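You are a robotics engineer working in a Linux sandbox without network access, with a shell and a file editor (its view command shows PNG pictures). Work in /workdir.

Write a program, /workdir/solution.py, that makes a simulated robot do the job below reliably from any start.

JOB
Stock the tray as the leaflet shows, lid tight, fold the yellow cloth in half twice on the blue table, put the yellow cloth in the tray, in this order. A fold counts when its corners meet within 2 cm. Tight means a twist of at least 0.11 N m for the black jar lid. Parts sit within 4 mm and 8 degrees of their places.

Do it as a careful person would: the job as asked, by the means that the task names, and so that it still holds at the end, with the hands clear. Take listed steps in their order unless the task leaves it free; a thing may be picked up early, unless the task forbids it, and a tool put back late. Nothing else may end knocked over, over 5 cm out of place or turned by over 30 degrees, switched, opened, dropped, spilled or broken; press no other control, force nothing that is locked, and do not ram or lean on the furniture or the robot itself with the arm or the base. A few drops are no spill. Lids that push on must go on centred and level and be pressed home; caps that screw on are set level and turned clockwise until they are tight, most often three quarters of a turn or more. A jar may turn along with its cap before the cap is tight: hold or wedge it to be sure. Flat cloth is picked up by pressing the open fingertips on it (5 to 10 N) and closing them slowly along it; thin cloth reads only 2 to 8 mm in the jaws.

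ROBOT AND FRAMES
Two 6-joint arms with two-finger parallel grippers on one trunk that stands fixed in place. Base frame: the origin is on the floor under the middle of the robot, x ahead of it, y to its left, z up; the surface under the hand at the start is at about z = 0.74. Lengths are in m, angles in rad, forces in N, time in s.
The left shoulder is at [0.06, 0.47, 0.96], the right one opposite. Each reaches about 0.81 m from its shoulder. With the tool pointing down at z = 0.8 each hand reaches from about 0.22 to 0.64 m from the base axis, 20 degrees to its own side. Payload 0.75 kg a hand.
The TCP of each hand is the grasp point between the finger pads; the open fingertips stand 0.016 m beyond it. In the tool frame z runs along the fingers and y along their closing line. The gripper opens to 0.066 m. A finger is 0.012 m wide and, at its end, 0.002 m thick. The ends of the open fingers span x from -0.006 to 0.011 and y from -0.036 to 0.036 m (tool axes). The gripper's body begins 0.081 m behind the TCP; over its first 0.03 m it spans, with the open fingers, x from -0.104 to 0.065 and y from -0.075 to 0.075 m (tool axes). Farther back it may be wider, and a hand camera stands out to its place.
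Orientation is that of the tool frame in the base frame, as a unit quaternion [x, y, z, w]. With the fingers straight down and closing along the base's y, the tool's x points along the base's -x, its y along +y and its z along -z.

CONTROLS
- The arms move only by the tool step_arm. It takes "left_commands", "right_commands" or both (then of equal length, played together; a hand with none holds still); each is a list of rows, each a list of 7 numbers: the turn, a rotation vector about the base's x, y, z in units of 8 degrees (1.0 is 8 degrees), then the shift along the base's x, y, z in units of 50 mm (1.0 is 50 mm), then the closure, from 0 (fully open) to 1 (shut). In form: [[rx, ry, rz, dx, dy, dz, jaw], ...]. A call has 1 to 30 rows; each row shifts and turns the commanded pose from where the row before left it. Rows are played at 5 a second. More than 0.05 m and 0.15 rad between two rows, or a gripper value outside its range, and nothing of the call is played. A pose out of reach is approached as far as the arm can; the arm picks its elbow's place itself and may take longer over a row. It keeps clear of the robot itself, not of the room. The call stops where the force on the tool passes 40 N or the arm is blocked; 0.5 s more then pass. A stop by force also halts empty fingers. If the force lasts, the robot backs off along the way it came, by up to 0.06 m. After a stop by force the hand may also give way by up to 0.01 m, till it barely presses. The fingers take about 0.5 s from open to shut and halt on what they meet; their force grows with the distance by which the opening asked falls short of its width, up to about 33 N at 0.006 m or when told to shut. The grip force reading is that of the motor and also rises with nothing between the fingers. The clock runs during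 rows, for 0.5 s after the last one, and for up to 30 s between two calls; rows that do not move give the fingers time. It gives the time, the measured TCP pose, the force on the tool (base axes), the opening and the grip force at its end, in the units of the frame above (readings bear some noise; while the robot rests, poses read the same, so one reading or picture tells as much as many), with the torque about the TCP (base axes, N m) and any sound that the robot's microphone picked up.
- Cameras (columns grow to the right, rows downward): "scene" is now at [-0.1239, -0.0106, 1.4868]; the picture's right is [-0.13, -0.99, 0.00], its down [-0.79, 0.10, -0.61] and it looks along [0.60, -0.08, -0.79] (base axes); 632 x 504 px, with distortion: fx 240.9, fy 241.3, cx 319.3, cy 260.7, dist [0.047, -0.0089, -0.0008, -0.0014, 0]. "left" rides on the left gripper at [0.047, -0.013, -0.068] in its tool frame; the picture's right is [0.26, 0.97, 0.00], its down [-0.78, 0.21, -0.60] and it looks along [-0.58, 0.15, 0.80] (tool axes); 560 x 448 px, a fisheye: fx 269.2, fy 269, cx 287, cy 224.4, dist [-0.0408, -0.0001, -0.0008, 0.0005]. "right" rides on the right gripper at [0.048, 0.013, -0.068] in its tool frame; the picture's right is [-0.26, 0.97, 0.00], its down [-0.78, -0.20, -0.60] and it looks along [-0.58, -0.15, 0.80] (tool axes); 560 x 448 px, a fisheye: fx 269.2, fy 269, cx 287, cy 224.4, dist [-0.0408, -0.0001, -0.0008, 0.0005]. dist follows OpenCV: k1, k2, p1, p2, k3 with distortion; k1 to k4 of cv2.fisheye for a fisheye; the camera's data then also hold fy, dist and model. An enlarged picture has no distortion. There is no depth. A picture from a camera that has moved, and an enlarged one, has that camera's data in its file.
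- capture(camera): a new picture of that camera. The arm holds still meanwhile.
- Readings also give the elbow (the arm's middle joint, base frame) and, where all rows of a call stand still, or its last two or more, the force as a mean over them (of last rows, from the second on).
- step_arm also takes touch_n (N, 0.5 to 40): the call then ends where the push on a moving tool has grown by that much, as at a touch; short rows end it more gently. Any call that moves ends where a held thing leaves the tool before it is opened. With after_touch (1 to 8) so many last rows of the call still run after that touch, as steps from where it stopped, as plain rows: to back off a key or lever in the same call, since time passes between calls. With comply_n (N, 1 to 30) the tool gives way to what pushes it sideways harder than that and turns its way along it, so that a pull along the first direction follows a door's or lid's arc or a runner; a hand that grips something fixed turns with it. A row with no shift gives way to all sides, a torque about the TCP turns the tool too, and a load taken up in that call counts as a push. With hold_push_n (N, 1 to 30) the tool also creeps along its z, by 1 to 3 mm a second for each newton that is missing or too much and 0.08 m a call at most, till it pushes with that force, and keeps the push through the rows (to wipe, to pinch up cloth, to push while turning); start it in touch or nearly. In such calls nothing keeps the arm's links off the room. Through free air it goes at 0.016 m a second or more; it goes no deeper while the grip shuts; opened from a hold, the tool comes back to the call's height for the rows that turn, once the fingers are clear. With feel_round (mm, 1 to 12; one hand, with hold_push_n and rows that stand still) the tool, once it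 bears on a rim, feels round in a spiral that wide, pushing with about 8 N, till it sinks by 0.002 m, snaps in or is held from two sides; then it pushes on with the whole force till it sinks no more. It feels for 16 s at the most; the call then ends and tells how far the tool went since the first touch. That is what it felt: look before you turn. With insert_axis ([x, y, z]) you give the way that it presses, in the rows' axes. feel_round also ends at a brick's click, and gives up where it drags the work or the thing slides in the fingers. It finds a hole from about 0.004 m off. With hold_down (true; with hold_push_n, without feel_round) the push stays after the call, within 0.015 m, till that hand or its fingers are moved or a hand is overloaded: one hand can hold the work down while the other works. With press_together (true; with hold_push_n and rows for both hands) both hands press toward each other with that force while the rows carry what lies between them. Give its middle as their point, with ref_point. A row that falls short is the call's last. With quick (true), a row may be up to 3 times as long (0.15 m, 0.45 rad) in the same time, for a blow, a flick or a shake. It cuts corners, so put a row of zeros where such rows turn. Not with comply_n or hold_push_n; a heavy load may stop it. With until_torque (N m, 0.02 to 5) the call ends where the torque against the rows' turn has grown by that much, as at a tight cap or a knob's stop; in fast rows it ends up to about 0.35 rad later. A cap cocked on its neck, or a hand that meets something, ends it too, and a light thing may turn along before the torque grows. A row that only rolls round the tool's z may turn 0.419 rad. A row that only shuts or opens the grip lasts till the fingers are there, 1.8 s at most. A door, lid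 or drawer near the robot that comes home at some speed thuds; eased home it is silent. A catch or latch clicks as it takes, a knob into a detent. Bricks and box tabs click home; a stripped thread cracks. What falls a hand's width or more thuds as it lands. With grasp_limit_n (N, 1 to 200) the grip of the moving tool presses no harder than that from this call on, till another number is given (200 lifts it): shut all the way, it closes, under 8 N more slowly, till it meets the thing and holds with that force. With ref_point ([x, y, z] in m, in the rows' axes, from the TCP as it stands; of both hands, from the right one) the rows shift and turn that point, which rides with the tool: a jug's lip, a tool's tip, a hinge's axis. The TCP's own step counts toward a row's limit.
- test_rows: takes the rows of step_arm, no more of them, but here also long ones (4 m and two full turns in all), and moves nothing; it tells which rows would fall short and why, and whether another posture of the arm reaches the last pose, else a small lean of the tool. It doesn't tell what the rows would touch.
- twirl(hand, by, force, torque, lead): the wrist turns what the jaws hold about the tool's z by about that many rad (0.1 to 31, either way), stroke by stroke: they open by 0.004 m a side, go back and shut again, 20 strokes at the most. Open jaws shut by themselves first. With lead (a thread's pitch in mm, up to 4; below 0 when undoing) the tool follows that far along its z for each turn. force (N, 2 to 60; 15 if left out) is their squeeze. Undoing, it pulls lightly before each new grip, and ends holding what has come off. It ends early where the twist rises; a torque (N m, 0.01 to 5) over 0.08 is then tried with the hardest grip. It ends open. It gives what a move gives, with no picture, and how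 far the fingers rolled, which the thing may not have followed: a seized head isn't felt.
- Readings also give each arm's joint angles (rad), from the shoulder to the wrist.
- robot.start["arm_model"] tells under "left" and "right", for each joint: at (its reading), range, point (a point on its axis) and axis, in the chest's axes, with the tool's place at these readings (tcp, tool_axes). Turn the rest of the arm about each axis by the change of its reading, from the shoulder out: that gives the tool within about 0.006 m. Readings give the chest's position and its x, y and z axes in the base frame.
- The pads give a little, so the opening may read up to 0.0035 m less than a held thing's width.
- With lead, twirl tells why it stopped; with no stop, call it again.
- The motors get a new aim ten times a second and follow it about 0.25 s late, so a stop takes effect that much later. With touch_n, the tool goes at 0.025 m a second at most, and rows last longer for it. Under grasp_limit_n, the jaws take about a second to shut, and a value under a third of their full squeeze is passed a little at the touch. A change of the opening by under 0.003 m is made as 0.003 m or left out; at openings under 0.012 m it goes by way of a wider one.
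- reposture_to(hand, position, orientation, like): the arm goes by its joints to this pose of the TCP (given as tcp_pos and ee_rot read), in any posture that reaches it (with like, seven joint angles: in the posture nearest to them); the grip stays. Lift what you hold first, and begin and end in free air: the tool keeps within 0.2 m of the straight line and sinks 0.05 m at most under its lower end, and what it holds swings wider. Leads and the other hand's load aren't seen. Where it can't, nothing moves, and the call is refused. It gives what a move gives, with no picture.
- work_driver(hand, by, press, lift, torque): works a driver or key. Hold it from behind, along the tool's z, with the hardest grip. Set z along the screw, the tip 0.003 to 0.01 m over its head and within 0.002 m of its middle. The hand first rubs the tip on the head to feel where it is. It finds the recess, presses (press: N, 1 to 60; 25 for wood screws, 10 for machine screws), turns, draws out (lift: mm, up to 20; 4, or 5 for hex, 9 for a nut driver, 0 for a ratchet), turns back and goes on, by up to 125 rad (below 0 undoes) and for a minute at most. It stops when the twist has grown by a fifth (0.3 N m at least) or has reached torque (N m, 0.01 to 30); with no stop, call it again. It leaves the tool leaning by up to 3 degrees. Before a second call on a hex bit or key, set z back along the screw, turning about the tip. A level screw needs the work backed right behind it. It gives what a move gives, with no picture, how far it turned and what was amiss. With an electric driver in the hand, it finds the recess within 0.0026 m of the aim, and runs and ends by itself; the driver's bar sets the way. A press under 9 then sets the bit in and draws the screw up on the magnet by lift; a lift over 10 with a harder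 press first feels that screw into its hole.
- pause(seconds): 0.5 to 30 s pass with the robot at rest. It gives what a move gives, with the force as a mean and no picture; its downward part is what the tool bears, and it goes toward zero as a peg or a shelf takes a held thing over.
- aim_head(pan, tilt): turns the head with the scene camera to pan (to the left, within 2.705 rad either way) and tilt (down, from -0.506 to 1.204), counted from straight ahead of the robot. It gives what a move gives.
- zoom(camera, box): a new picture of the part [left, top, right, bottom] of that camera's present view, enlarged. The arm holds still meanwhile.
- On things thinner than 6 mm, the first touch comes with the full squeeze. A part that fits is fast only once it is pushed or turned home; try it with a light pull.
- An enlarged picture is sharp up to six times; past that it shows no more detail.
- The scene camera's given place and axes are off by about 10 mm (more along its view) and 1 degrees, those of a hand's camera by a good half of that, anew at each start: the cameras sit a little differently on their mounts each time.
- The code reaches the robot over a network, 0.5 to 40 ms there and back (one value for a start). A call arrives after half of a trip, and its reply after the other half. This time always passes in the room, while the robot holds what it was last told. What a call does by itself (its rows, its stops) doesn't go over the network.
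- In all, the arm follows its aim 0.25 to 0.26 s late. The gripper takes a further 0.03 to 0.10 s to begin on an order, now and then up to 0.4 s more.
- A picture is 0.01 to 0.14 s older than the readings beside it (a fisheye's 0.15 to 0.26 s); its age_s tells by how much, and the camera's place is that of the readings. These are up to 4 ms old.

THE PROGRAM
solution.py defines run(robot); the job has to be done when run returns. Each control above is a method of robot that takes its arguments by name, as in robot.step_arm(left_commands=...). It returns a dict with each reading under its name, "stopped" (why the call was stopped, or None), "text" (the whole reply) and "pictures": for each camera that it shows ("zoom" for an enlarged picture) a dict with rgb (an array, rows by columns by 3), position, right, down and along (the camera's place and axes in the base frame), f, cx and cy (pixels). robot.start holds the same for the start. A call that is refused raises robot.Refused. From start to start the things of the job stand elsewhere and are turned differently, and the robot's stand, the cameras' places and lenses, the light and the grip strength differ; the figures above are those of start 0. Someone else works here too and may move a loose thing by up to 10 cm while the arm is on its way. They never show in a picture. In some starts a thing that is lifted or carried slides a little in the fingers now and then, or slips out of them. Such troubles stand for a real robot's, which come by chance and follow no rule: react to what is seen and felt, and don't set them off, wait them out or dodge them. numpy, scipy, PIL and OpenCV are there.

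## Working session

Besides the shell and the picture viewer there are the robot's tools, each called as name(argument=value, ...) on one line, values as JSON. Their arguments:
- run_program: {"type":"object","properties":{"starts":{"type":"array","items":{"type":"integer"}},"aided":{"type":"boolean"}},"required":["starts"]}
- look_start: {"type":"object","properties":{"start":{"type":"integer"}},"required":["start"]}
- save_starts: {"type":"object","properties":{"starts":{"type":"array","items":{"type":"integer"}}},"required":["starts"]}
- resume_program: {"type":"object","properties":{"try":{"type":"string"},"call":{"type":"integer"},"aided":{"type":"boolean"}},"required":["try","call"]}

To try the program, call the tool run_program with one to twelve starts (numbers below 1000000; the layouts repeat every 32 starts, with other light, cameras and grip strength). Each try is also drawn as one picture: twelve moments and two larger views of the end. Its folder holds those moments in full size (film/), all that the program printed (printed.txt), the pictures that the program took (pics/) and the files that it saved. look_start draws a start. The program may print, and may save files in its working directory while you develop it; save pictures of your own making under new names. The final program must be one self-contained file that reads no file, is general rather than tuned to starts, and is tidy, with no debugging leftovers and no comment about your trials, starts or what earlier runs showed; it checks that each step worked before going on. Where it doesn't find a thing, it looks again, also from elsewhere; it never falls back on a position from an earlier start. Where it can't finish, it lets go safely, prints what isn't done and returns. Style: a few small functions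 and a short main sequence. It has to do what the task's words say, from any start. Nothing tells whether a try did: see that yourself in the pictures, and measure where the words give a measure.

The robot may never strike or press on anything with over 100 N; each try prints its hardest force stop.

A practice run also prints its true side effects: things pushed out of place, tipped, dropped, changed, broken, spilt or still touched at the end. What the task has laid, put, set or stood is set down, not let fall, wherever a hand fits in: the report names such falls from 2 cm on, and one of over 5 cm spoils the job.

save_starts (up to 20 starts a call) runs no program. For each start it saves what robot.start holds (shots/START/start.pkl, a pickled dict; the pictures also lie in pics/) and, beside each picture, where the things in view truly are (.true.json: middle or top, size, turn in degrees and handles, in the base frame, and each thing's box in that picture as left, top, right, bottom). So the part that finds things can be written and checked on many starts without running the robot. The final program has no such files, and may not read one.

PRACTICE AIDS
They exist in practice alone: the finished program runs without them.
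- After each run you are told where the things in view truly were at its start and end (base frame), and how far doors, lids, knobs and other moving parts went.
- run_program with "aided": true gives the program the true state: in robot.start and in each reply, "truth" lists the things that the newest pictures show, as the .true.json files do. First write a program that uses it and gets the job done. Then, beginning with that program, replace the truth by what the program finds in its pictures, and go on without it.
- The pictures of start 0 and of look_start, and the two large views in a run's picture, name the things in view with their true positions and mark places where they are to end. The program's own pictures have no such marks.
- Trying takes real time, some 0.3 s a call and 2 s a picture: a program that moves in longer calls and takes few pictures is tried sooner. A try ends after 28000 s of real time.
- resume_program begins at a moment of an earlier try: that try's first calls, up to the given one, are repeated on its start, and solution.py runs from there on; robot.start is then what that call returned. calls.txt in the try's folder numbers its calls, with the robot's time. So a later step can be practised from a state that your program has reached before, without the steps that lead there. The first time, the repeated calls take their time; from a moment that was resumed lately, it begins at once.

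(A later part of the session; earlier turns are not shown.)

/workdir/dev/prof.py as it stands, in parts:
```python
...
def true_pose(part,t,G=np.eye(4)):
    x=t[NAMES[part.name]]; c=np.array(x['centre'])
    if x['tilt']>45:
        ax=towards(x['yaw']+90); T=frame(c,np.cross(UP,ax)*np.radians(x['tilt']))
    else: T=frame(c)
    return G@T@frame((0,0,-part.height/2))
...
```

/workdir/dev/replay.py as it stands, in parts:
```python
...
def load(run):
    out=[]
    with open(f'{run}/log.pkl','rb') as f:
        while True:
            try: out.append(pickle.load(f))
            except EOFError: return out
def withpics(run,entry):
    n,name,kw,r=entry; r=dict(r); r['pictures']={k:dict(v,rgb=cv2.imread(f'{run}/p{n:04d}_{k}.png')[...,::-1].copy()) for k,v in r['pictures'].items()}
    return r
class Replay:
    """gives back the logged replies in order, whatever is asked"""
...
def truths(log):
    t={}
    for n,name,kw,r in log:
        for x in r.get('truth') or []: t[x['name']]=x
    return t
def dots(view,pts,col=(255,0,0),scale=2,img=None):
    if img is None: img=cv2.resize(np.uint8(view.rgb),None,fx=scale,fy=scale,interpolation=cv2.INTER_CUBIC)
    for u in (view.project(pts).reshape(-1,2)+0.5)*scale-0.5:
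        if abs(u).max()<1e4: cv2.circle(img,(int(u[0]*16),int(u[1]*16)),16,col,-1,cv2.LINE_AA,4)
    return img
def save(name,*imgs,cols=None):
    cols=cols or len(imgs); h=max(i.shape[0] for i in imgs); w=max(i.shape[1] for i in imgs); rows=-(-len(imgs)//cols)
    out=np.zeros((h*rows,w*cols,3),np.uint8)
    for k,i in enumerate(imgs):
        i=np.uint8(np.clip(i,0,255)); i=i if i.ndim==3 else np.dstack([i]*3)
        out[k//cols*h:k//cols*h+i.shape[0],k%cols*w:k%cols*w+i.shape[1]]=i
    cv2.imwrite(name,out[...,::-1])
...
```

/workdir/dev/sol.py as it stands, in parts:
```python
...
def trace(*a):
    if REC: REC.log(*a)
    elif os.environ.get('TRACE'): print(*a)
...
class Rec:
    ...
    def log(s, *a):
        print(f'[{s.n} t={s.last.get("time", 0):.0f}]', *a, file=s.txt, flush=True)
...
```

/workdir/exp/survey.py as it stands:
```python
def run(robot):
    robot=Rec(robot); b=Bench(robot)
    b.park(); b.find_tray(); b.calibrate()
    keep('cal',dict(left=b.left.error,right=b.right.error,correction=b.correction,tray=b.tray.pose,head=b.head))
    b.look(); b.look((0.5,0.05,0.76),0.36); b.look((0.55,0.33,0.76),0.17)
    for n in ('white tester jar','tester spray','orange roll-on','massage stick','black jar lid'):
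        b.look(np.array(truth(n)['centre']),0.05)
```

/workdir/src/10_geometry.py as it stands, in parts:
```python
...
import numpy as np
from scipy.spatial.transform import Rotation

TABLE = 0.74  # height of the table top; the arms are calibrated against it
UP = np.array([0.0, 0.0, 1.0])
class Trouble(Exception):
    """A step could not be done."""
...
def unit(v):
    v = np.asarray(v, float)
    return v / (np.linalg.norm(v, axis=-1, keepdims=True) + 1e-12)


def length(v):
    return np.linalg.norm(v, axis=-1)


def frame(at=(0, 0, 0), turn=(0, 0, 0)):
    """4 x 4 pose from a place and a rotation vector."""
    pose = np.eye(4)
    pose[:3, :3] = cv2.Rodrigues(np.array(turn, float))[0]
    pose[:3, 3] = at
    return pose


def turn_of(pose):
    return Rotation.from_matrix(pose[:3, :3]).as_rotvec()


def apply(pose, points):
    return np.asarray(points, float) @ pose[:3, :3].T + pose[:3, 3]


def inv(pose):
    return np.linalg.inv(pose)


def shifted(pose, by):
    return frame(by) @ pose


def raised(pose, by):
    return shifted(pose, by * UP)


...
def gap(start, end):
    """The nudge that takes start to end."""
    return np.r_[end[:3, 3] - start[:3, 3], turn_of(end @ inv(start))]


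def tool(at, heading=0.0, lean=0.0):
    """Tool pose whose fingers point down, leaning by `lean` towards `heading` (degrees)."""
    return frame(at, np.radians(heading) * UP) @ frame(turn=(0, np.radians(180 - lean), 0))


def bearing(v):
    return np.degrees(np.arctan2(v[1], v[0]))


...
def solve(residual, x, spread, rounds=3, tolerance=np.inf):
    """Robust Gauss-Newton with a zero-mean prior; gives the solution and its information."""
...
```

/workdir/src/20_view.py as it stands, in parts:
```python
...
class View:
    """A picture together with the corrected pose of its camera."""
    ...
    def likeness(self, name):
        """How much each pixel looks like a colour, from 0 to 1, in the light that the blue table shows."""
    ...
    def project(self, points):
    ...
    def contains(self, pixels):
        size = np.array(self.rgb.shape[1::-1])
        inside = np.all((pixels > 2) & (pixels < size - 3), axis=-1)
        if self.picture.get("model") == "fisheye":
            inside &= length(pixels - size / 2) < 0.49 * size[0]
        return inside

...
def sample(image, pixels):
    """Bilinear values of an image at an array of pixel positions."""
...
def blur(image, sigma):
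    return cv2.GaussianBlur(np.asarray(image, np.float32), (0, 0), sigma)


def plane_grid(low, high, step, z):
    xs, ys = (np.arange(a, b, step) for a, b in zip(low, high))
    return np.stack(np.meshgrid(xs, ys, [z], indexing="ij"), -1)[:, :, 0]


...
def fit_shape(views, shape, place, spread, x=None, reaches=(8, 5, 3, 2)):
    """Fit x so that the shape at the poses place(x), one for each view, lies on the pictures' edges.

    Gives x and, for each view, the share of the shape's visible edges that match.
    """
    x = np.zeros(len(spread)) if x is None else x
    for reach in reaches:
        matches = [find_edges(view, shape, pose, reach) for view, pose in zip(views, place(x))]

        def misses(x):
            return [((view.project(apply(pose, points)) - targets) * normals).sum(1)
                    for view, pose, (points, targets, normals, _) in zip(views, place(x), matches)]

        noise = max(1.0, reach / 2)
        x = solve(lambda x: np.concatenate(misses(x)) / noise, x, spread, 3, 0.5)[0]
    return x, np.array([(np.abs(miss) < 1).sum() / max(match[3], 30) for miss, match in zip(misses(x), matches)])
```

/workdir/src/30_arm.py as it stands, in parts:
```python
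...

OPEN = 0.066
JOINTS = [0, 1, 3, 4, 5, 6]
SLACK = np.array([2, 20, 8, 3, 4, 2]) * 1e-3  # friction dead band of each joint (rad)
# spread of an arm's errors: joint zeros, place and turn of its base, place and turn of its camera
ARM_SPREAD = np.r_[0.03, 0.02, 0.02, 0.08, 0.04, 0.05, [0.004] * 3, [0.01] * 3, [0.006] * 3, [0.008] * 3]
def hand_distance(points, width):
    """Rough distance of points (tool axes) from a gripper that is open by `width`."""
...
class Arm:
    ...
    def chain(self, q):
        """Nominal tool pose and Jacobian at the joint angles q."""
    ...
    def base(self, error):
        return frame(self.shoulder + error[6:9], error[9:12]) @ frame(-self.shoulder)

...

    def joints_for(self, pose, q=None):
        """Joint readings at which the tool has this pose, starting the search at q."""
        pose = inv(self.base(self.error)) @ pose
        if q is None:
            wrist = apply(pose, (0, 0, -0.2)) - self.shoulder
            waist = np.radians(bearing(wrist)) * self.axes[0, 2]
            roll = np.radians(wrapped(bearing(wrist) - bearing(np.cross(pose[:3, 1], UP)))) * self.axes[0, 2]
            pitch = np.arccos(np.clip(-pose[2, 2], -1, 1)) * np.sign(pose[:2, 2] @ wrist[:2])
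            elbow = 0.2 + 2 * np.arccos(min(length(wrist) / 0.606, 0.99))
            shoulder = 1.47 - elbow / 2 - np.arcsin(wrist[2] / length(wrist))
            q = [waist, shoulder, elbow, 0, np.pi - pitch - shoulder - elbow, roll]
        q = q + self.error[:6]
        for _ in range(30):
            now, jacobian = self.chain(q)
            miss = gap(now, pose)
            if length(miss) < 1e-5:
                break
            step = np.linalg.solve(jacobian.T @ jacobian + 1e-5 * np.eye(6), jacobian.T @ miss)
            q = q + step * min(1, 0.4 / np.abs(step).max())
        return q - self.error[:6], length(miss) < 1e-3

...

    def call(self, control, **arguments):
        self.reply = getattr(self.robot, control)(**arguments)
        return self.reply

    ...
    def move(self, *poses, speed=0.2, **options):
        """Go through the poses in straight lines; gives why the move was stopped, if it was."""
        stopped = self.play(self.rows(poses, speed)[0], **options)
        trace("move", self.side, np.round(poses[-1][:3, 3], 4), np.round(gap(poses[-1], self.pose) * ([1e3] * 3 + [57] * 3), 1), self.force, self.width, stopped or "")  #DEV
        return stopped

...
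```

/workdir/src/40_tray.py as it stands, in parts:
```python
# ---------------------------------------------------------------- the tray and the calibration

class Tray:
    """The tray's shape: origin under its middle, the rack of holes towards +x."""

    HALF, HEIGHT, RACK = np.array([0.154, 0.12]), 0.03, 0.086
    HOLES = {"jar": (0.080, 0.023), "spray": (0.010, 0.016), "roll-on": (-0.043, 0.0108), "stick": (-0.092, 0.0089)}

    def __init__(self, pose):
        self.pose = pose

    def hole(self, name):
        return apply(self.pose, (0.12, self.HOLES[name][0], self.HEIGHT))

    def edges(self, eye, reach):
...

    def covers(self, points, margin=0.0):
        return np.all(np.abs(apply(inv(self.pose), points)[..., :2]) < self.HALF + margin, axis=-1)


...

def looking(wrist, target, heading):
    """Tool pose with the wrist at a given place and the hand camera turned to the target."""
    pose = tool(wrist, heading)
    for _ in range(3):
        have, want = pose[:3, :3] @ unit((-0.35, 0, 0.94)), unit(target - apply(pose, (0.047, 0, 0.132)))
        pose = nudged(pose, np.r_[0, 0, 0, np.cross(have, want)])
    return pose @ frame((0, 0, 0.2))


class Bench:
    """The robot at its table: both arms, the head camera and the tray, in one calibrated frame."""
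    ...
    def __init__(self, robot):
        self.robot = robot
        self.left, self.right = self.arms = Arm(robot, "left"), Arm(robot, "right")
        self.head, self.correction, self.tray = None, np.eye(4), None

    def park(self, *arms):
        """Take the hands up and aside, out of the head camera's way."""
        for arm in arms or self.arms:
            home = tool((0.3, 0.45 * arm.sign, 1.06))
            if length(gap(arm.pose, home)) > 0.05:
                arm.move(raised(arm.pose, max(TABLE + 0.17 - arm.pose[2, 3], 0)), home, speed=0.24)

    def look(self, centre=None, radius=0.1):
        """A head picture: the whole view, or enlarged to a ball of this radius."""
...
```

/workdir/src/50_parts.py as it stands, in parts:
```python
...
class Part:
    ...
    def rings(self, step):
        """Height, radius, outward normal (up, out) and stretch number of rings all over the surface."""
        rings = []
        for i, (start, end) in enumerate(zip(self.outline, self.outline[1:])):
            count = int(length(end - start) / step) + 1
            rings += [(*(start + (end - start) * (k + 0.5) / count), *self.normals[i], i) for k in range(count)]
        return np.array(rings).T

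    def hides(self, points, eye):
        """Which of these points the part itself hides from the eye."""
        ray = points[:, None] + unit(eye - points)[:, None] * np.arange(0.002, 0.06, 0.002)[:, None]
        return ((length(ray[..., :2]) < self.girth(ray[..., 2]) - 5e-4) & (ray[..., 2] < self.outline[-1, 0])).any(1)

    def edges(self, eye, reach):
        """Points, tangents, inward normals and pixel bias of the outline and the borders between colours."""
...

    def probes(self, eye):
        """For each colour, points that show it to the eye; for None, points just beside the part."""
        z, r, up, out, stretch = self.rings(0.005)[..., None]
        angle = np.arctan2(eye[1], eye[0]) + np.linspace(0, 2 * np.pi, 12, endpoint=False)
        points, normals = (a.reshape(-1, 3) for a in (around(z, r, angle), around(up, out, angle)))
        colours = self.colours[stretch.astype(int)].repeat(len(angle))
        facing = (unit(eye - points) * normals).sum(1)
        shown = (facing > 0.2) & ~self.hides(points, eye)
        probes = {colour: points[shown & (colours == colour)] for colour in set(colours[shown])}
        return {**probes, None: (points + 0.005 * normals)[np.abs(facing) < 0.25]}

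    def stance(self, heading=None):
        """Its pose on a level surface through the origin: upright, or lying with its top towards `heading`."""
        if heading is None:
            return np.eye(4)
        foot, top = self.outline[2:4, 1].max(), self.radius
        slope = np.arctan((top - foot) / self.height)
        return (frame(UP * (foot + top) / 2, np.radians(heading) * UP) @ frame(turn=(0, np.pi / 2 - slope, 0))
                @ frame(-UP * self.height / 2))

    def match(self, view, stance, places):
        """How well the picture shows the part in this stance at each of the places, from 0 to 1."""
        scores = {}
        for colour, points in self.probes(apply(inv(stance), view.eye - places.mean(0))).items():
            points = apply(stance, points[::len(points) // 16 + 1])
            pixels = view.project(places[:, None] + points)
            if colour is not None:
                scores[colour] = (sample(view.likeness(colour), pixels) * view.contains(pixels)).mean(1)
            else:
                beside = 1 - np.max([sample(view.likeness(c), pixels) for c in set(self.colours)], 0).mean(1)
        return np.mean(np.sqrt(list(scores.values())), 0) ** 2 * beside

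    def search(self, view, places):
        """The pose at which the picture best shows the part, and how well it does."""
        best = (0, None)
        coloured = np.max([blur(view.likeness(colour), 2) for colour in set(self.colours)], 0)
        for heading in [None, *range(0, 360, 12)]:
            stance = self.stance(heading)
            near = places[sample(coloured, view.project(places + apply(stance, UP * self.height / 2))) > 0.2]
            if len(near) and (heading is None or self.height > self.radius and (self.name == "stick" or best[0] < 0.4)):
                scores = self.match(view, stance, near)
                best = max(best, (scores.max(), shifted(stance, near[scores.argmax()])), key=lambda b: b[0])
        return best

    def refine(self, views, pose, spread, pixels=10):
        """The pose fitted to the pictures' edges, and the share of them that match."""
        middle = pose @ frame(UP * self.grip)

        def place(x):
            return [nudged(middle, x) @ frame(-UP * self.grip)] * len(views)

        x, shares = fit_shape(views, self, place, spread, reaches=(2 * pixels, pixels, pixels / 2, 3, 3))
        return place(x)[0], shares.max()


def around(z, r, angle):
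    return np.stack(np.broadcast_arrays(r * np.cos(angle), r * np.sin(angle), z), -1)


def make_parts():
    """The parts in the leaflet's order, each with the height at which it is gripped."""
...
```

```bash
cd /workdir && python3 - <<'E'
p='src/30_arm.py'; s=open(p).read()
i=s.index('    def joints_for'); j=s.index('    def call(')
s=s[:i]+'''    def pose_at(self, q):
        return self.base(self.error) @ self.chain(q + self.error[:6])[0]

    def joints_for(self, pose, q=None):
        """Joint readings at which the tool has this pose, searched from q, and whether it gets there."""
        pose = inv(self.base(self.error)) @ pose
        if q is None:
            wrist, sense = apply(pose, WRIST) - self.shoulder, self.axes[0, 2]
            elbow = 0.2 + 2 * np.arccos(min(length(wrist) / 0.606, 0.99))
            shoulder = 1.47 - elbow / 2 - np.arcsin(wrist[2] / length(wrist))
            q = np.array([np.radians(bearing(wrist)) * sense, shoulder, elbow, 0, 0, 0])
            q[3:] = Rotation.from_rotvec(turn_of(inv(self.chain(q)[0]) @ pose)).as_euler("ZYZ") * [sense, 1, sense]
        else:
            q = q + self.error[:6]
        for _ in range(20):
            now, jacobian = self.chain(q)
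            miss = gap(now, pose)
            if length(miss) < 1e-5:
                break
            step = np.linalg.solve(jacobian.T @ jacobian + 1e-5 * np.eye(6), jacobian.T @ miss)
            q = q + step * min(1, 0.4 / np.abs(step).max())
        return q - self.error[:6], length(miss) < 1e-3

    def stretch(self, pose):
        return length(apply(pose, WRIST) - self.shoulder)

    def strain(self, pose):
        """How awkward this pose is for the arm: 0 at ease, infinite out of reach."""
        if not 0.22 < self.stretch(pose) < REACH:
            return np.inf
        q, found = self.joints_for(pose)
        if not found or q[4] < 0.25 or np.any(q < self.limits[:, 0]) or np.any(q > self.limits[:, 1]):
            return np.inf
        return max(self.stretch(pose) - 0.55, 0) * 25 + max(0.6 - q[4], 0) * 3 + (q[3] / 2) ** 2 + (q[5] / 2.5) ** 2

    def within_reach(self, pose):
        out = apply(pose, WRIST) - self.shoulder
        level = length(out[:2])
        return shifted(pose, -np.r_[out[:2], 0] / level * max(level - np.sqrt((REACH - 0.002) ** 2 - out[2] ** 2), 0))

    def swing(self, start, end):
        """Poses on the way from start to end when the joints turn evenly."""
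        a, b = self.joints_for(start, self.q)[0], self.joints_for(end)[0]
        way = gap(start, end)
        count = int(max(length(way[:3]) / 0.04, np.abs(b - a).max() / 0.13, length(way[3:]) / 0.13)) + 1
        return [self.pose_at(a + (b - a) * k / count) for k in range(count + 1)]

'''+s[j:]
s=s.replace('''OPEN = 0.066
''','''OPEN = 0.066
WRIST, REACH = (0, 0, -0.2), 0.594  # the wrist in tool axes, and how far from the shoulder it may go
PINCH = np.array([0.002, 0, 0.01])  # where in tool axes the fingers take hold
''')
open(p,'w').write(s)

p='src/50_parts.py'; s=open(p).read()
i=s.index('    def probes'); j=s.index('    def stance')
s=s[:i]+'''    def surface(self, step=0.005):
        """Points all over the part, their normals and their colours."""
        z, r, up, out, stretch = self.rings(step)[..., None]
        angle = np.linspace(0, 2 * np.pi, 14, endpoint=False)
        return (around(z, r, angle).reshape(-1, 3), around(up, out, angle).reshape(-1, 3),
                self.colours[stretch.astype(int)].repeat(len(angle)))

    def probes(self, eye):
        """For each colour, points that show it to the eye; for None, points just beside the part."""
        points, normals, colours = self.surface()
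        sight = unit(eye - points)
        shown = ((sight * normals).sum(1) > 0.2) & ~self.hides(points, eye)
        probes = {colour: points[shown & (colours == colour)] for colour in set(colours[shown])}
        rim, along, inward = self.edges(eye, 0)[:3]
        sight = unit(eye - rim)
        across = unit(np.cross(along, sight))
        beside = rim - 0.004 * across * np.sign((across * inward).sum(1))[:, None]
        return {**probes, None: beside[~self.hides(beside - 0.03 * sight, eye)]}

'''+s[j:]
s=s.replace("points[::len(points) // 16 + 1]","points[::len(points) // 24 + 1]")
i=s.index('    def search'); j=s.index('    def refine')
s=s[:i]+'''    def search(self, view, places):
        """Where on these places the picture shows the part, upright or lying; None if it does not."""
        coloured = np.max([blur(view.likeness(colour), 2) for colour in set(self.colours)], 0)
        for headings in ([None], range(0, 360, 12)):
            found = []
            for stance in map(self.stance, headings):
                near = places[sample(coloured, view.project(places + apply(stance, UP * self.height / 2))) > 0.2]
                if len(near):
                    scores = self.match(view, stance, near)
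                    found.append((scores.max(), shifted(stance, near[scores.argmax()])))
            found = [pose for score, pose in sorted(found, key=lambda f: -f[0])[:4] if score > 0.2]
            pose, share = max([self.refine([view], pose) for pose in found], key=lambda f: f[1], default=(None, 0))
            trace("search", self.name, len(headings), round(share, 2), None if pose is None else pose[:3, 3])  #DEV
            if share > 0.6:
                return pose
        return None

'''+s[j:]
i=s.index('    def refine'); j=s.index('def around')
s=s[:i]+'''    def refine(self, views, pose, spread=None, axes=np.eye(4), reach=0.005):
        """The pose fitted to the pictures' edges, and the share of them that match.

        It may shift and turn by about `spread` in the given axes; by default it stays on its surface.
        """
        spread = spread or [0.01, 0.01, 0.0007, 1e-3, 1e-3, 1e-3 if pose[2, 2] > 0.5 else 0.2]
        pivot = frame(apply(pose, UP * self.grip), turn_of(axes))

        def place(x):
            return [pivot @ frame(x[:3], x[3:]) @ inv(pivot) @ pose] * len(views)

        pixels = min(view.picture["f"] / length(view.eye - pivot[:3, 3]) for view in views) * reach
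        x, shares = fit_shape(views, self, place, spread, reaches=np.maximum(pixels / np.array([1, 1, 2, 4, 8]), 2.5))
        return place(x)[0], shares.mean()


'''+s[j:]
open(p,'w').write(s)
p='src/20_view.py'; s=open(p).read()
s=s.replace("(np.abs(miss) < 1).sum()","(np.abs(miss) < 1.2).sum()")
open(p,'w').write(s)

# split the bench from the tray
p='src/40_tray.py'; s=open(p).read()
i=s.index('def looking'); bench=s[i:]; open(p,'w').write(s[:i].replace('the tray and the calibration','the tray'))
bench='# ---------------------------------------------------------------- the bench: calibration and map\n\n'+bench.rstrip()+'''

    def map_table(self):
        """Find the blue table's bounds and the face of the leaflet that stands on it."""
        view, grid = self.look(), plane_grid((0.1, -0.8), (1.1, 0.8), 0.005, TABLE)
        pixels = view.project(grid)
        blue = (sample(view.likeness("table"), pixels) > 0.3) & view.contains(pixels)
        blue = cv2.morphologyEx(np.uint8(blue), cv2.MORPH_OPEN, np.ones((3, 3)))
        _, labels, stats, _ = cv2.connectedComponentsWithStats(blue)
        self.bounds = ConvexHull(grid[labels == 1 + stats[1:, cv2.CC_STAT_AREA].argmax()][:, :2]).equations
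        view = self.look(apply(self.tray.pose, (0.2, 0.2, 0.05)), 0.25)
        places = plane_grid(*apply(self.tray.pose, [(0.1, 0, 0), (0.3, 0.5, 0)])[:, :2], 0.005, TABLE).reshape(-1, 3)
        white, along = view.likeness("white"), np.linspace(0.01, 0.1, 8)[:, None]
        face = np.r_[along * (0, -2, 0) + 0.006 * LEAFLET_UP, along * LEAFLET_UP + (0, -0.006, 0)]
        beside = np.r_[along * (0, -2, 0) - (0.008, 0, 0), along * LEAFLET_UP + (0, 0.008, 0)]
        best = (-np.inf, None)
        for turn in (frame(turn=np.radians(yaw) * UP) for yaw in range(-12, 13, 2)):
            on, off = (sample(white, view.project(places[:, None] + apply(turn, p))).mean(1) for p in (face, beside))
            best = max(best, ((on - off).max(), shifted(turn, places[(on - off).argmax()])), key=lambda b: b[0])
        trace("leaflet", best[0], best[1][:3, 3], np.degrees(turn_of(best[1])[2]))  #DEV
        self.leaflet = apply(best[1], [(0, -y, 0) + z * LEAFLET_UP for y in np.linspace(0, 0.42, 29)
                                       for z in np.linspace(0, 0.265, 20)])

    def on_table(self, points, margin=0.0):
        return (np.asarray(points)[..., :2] @ self.bounds[:, :2].T + self.bounds[:, 2]).max(-1) < -margin

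    def table_places(self, step, margin=0.0):
        """Places on the table that the tray and the leaflet leave free."""
        places = plane_grid((0.15, -0.6), (0.85, 0.7), step, TABLE).reshape(-1, 3)
        places = places[self.on_table(places, margin) & ~self.tray.covers(places, margin)]
        return places[cKDTree(self.leaflet[:, :2]).query(places[:, :2])[0] > 0.012 + margin]

    def overlook(self):
        """Pictures of the whole table: the head's first, then those of the hands."""
        self.park()
        yield self.look(apply(self.tray.pose, (0.05, 0.33, 0.02)), 0.36)
        for arm, y in ((self.left, 0.4), (self.right, 0.15), (self.left, 0.2)):
            target = apply(self.tray.pose, (0, y, 0))
            self.travel(arm, looking(target + 0.38 * UP + 0.12 * unit(arm.shoulder - target), target,
                                     bearing(target - arm.shoulder)))
            view = arm.look()
            self.park(arm)
            yield view

    def survey(self, wanted):
        """Map the cloth and the loose parts anew, looking from elsewhere too until the wanted part is found."""
        places = self.table_places(0.004, 0.004)
        for i, view in enumerate(self.overlook()):
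            if i == 0:
                grid = plane_grid((0.15, -0.6), (0.85, 0.7), 0.01, TABLE + 0.01)
                cloth = (sample(view.likeness("cloth"), view.project(grid)) > 0.3) & self.on_table(grid)
                depth = cv2.distanceTransform(cv2.morphologyEx(np.uint8(cloth & ~self.tray.covers(grid, 0.03)), cv2.MORPH_OPEN, np.ones((3, 3))), cv2.DIST_L2, 3)
                self.heap = (grid + np.minimum(0.012 * depth, 0.055)[..., None] * UP)[depth > 0]
            for part in self.loose if i == 0 else [wanted]:
                pose = part.search(view, places)
                part.pose = part.pose if pose is None and part is not wanted else pose
            if wanted.pose is not None:
                return
        raise Trouble(f"the {wanted.name} was not found")

    def obstacles(self, but=None):
        parts = [apply(part.pose, part.surface()[0]) for part in self.parts if part is not but and part.pose is not None]
        return np.concatenate([self.tray.surface(), self.leaflet, self.heap, *parts])

    def travel(self, arm, goal, load=None):
        """Go to the goal over whatever is in the way. `load` is a carried part and its pose in the tool."""
        things = self.obstacles(load and load[0])
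        tree = cKDTree(things)
        carried = apply(load[1], load[0].surface(0.01)[0]) if load else np.zeros((1, 3))
        start, level = arm.pose, max(arm.pose[2, 3], goal[2, 3])
        for lift in np.arange(0, 0.25, 0.02):
            ends = [arm.within_reach(raised(pose, level + lift - pose[2, 3])) for pose in (start, goal)]
            way = arm.swing(*ends)
            if all(clearance(pose, arm.width, things) > 0.015 and tree.query(apply(pose, carried))[0].min() > 0.018
                   and pose[2, 3] > level - 0.02 for pose in way):
                break
        return arm.move(*way, goal, speed=0.24)


def clearance(pose, width, things):
    return hand_distance(apply(inv(pose), things), width).min()


'''
bench=bench.replace("self.head, self.correction, self.tray = None, np.eye(4), None","""self.head, self.correction, self.tray = None, np.eye(4), None
        self.bounds, self.leaflet, self.heap = None, None, np.zeros((0, 3))
        self.parts = make_parts()
        self.loose = list(self.parts)""")
bench=bench.replace("def looking","LEAFLET_UP = np.array([0.55, 0, 1])  # the slope of the leaflet's face\n\n\ndef looking")
open('src/60_bench.py','w').write(bench)
p='src/40_tray.py'; s=open(p).read()
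s=s.replace('''    def covers(''','''    def surface(self):
        points = plane_grid(-self.HALF, self.HALF + 1e-6, 0.007, self.HEIGHT).reshape(-1, 3)
        points[np.abs(points[:, :2] - self.WELL).max(1) < 0.112, 2] = self.FLOOR
        return apply(self.pose, points)

    def covers(''')
s=s.replace('''    HOLES = {''','''    WELL, FLOOR = np.array([-0.034, 0.0]), 0.006  # middle and height of the open compartment's floor
    HOLES = {''')
open(p,'w').write(s)
p='src/10_geometry.py'; s=open(p).read()
s=s.replace("from scipy.spatial.transform","from scipy.spatial import ConvexHull, cKDTree\nfrom scipy.spatial.transform")
open(p,'w').write(s)
E
python3 build.py exp/survey.py; cat > dev/find.py <<'E'
from prof import *
import time
def bench_of(run):
    rb=Replay(run); log=rb.log; b=Bench(rb); cal=pickle.load(open(glob.glob(run+'/*cal.pkl')[0],'rb')); t=truths(log)
    b.G=cal['tray']@inv(frame((*t['wooden tray']['centre'][:2],TABLE))); b.tray=Tray(cal['tray']); b.correction=cal['correction']
    b.left.error,b.right.error=cal['left'],cal['right']
    n=[e[0] for e in log if e[1]=='capture' and e[2]['camera']=='scene'][1]
    whole=View(withpics(run,log[n])['pictures']['scene'],b.correction); z=View(withpics(run,log[n+1])['pictures']['zoom'],b.correction)
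    b.look=lambda c=None,r=0: whole if c is None else z
    b.park=lambda *a: None
    b.map_table(); b.t=t; b.z=z
    return b
if __name__=='__main__':
  ims=[]
  for run in sorted(glob.glob('/workdir/runs/010_*')):
    b=bench_of(run); t0=time.time(); b.survey(b.parts[0])
    print(run[-2:],[(p.name,None if p.pose is None else round(length(p.pose[:3,3]-true_pose(p,b.t,b.G)[:3,3])*1000,1)) for p in b.parts],f'{time.time()-t0:.1f}s')
    im=dots(b.z,b.obstacles()[::3],scale=1); dots(b.z,b.table_places(0.02),(255,255,0),1,im); ims.append(cv2.resize(im,None,fx=.7,fy=.7,interpolation=cv2.INTER_AREA))
  save('/tmp/m.png',*ims,cols=4)
E
cd dev; TRACE=1 python3 find.py > /tmp/o.txt; grep -v search /tmp/o.txt; grep search /tmp/o.txt | awk '{k=$2" "$3; a[k]=a[k]" "$4} END{for(k in a)print k,a[k]}'
```

```text
leaflet 0.878265 [0.6377 0.0107 0.74  ] 0.0
32 [('jar', np.float64(2.8)), ('lid', np.float64(1.9)), ('spray', np.float64(1.5)), ('roll-on', np.float64(3.0)), ('stick', np.float64(1.6))] 0.6s
leaflet 0.87390524 [0.6538 0.0216 0.74  ] 0.0
34 [('jar', np.float64(4.3)), ('lid', np.float64(2.8)), ('spray', np.float64(2.3)), ('roll-on', np.float64(1.1)), ('stick', np.float64(1.1))] 0.6s
leaflet 0.8908509 [0.6441 0.0809 0.74  ] 2.0
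35 [('jar', np.float64(3.8)), ('lid', np.float64(1.5)), ('spray', np.float64(1.3)), ('roll-on', np.float64(1.4)), ('stick', np.float64(1.3))] 0.7s
leaflet 0.8912265 [0.6406 0.0117 0.74  ] -2.0
36 [('jar', np.float64(3.2)), ('lid', np.float64(1.7)), ('spray', np.float64(2.1)), ('roll-on', np.float64(1.0)), ('stick', np.float64(1.5))] 0.6s
leaflet 0.86595094 [0.6521 0.0939 0.74  ] 0.0
37 [('jar', np.float64(2.7)), ('lid', np.float64(1.5)), ('spray', np.float64(2.5)), ('roll-on', np.float64(0.6)), ('stick', np.float64(0.5))] 0.6s
leaflet 0.8789052 [0.6317 0.0151 0.74  ] 0.0
38 [('jar', np.float64(3.4)), ('lid', np.float64(2.4)), ('spray', np.float64(1.6)), ('roll-on', np.float64(1.6)), ('stick', np.float64(0.8))] 0.7s
leaflet 0.90837383 [0.657  0.0103 0.74  ] 0.0
39 [('jar', np.float64(3.2)), ('lid', np.float64(3.1)), ('spray', np.float64(1.8)), ('roll-on', np.float64(2.1)), ('stick', np.float64(0.8))] 0.7s
leaflet 0.8891532 [0.6543 0.019  0.74  ] -4.0
41 [('jar', np.float64(2.7)), ('lid', np.float64(1.5)), ('spray', np.float64(1.4)), ('roll-on', np.float64(1.9)), ('stick', np.float64(1.0))] 0.6s
leaflet 0.8893015 [ 0.6494 -0.0507  0.74  ] 2.0
50 [('jar', np.float64(4.3)), ('lid', np.float64(2.1)), ('spray', np.float64(1.3)), ('roll-on', np.float64(1.9)), ('stick', np.float64(1.2))] 0.6s
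leaflet 0.8945903 [0.6506 0.0632 0.74  ] -4.0
51 [('jar', np.float64(2.5)), ('lid', np.float64(1.6)), ('spray', np.float64(2.0)), ('roll-on', np.float64(1.3)), ('stick', np.float64(0.5))] 0.6s
leaflet 0.80834323 [0.7034 0.0035 0.74  ] 0.0
54 [('jar', np.float64(2.7)), ('lid', np.float64(1.6)), ('spray', np.float64(3.1)), ('roll-on', np.float64(3.1)), ('stick', np.float64(1.4))] 0.6s
leaflet 0.8424105 [0.6748 0.1622 0.74  ] 4.0
55 [('jar', np.float64(4.4)), ('lid', np.float64(1.4)), ('spray', np.float64(1.5)), ('roll-on', np.float64(0.9)), ('stick', np.float64(0.6))] 0.6s
lid 1  0.86 1.0 1.0 1.0 1.0 1.0 1.0 1.0 1.0 1.0 1.0 1.0
roll-on 1  0.99 0.94 0.96 0.95 0.94 0.96 0.96 0.95 0.96 0.94 0.99 0.95
stick 1  0.27 0.33 0.42 0.2 0.33 0.23 0.34 0.25 0.32 0.28 0.29 0.23
spray 1  0.83 0.91 0.86 0.82 0.9 0.88 0.91 0.9 0.91 0.79 0.9 0.9
jar 1  0.78 0.88 0.92 0.82 0.91 0.8 0.8 0.81 0.9 0.88 0.9 0.82
stick 30  0.99 1.0 1.0 0.98 1.0 0.98 0.98 1.0 1.0 1.0 0.99 1.0
```

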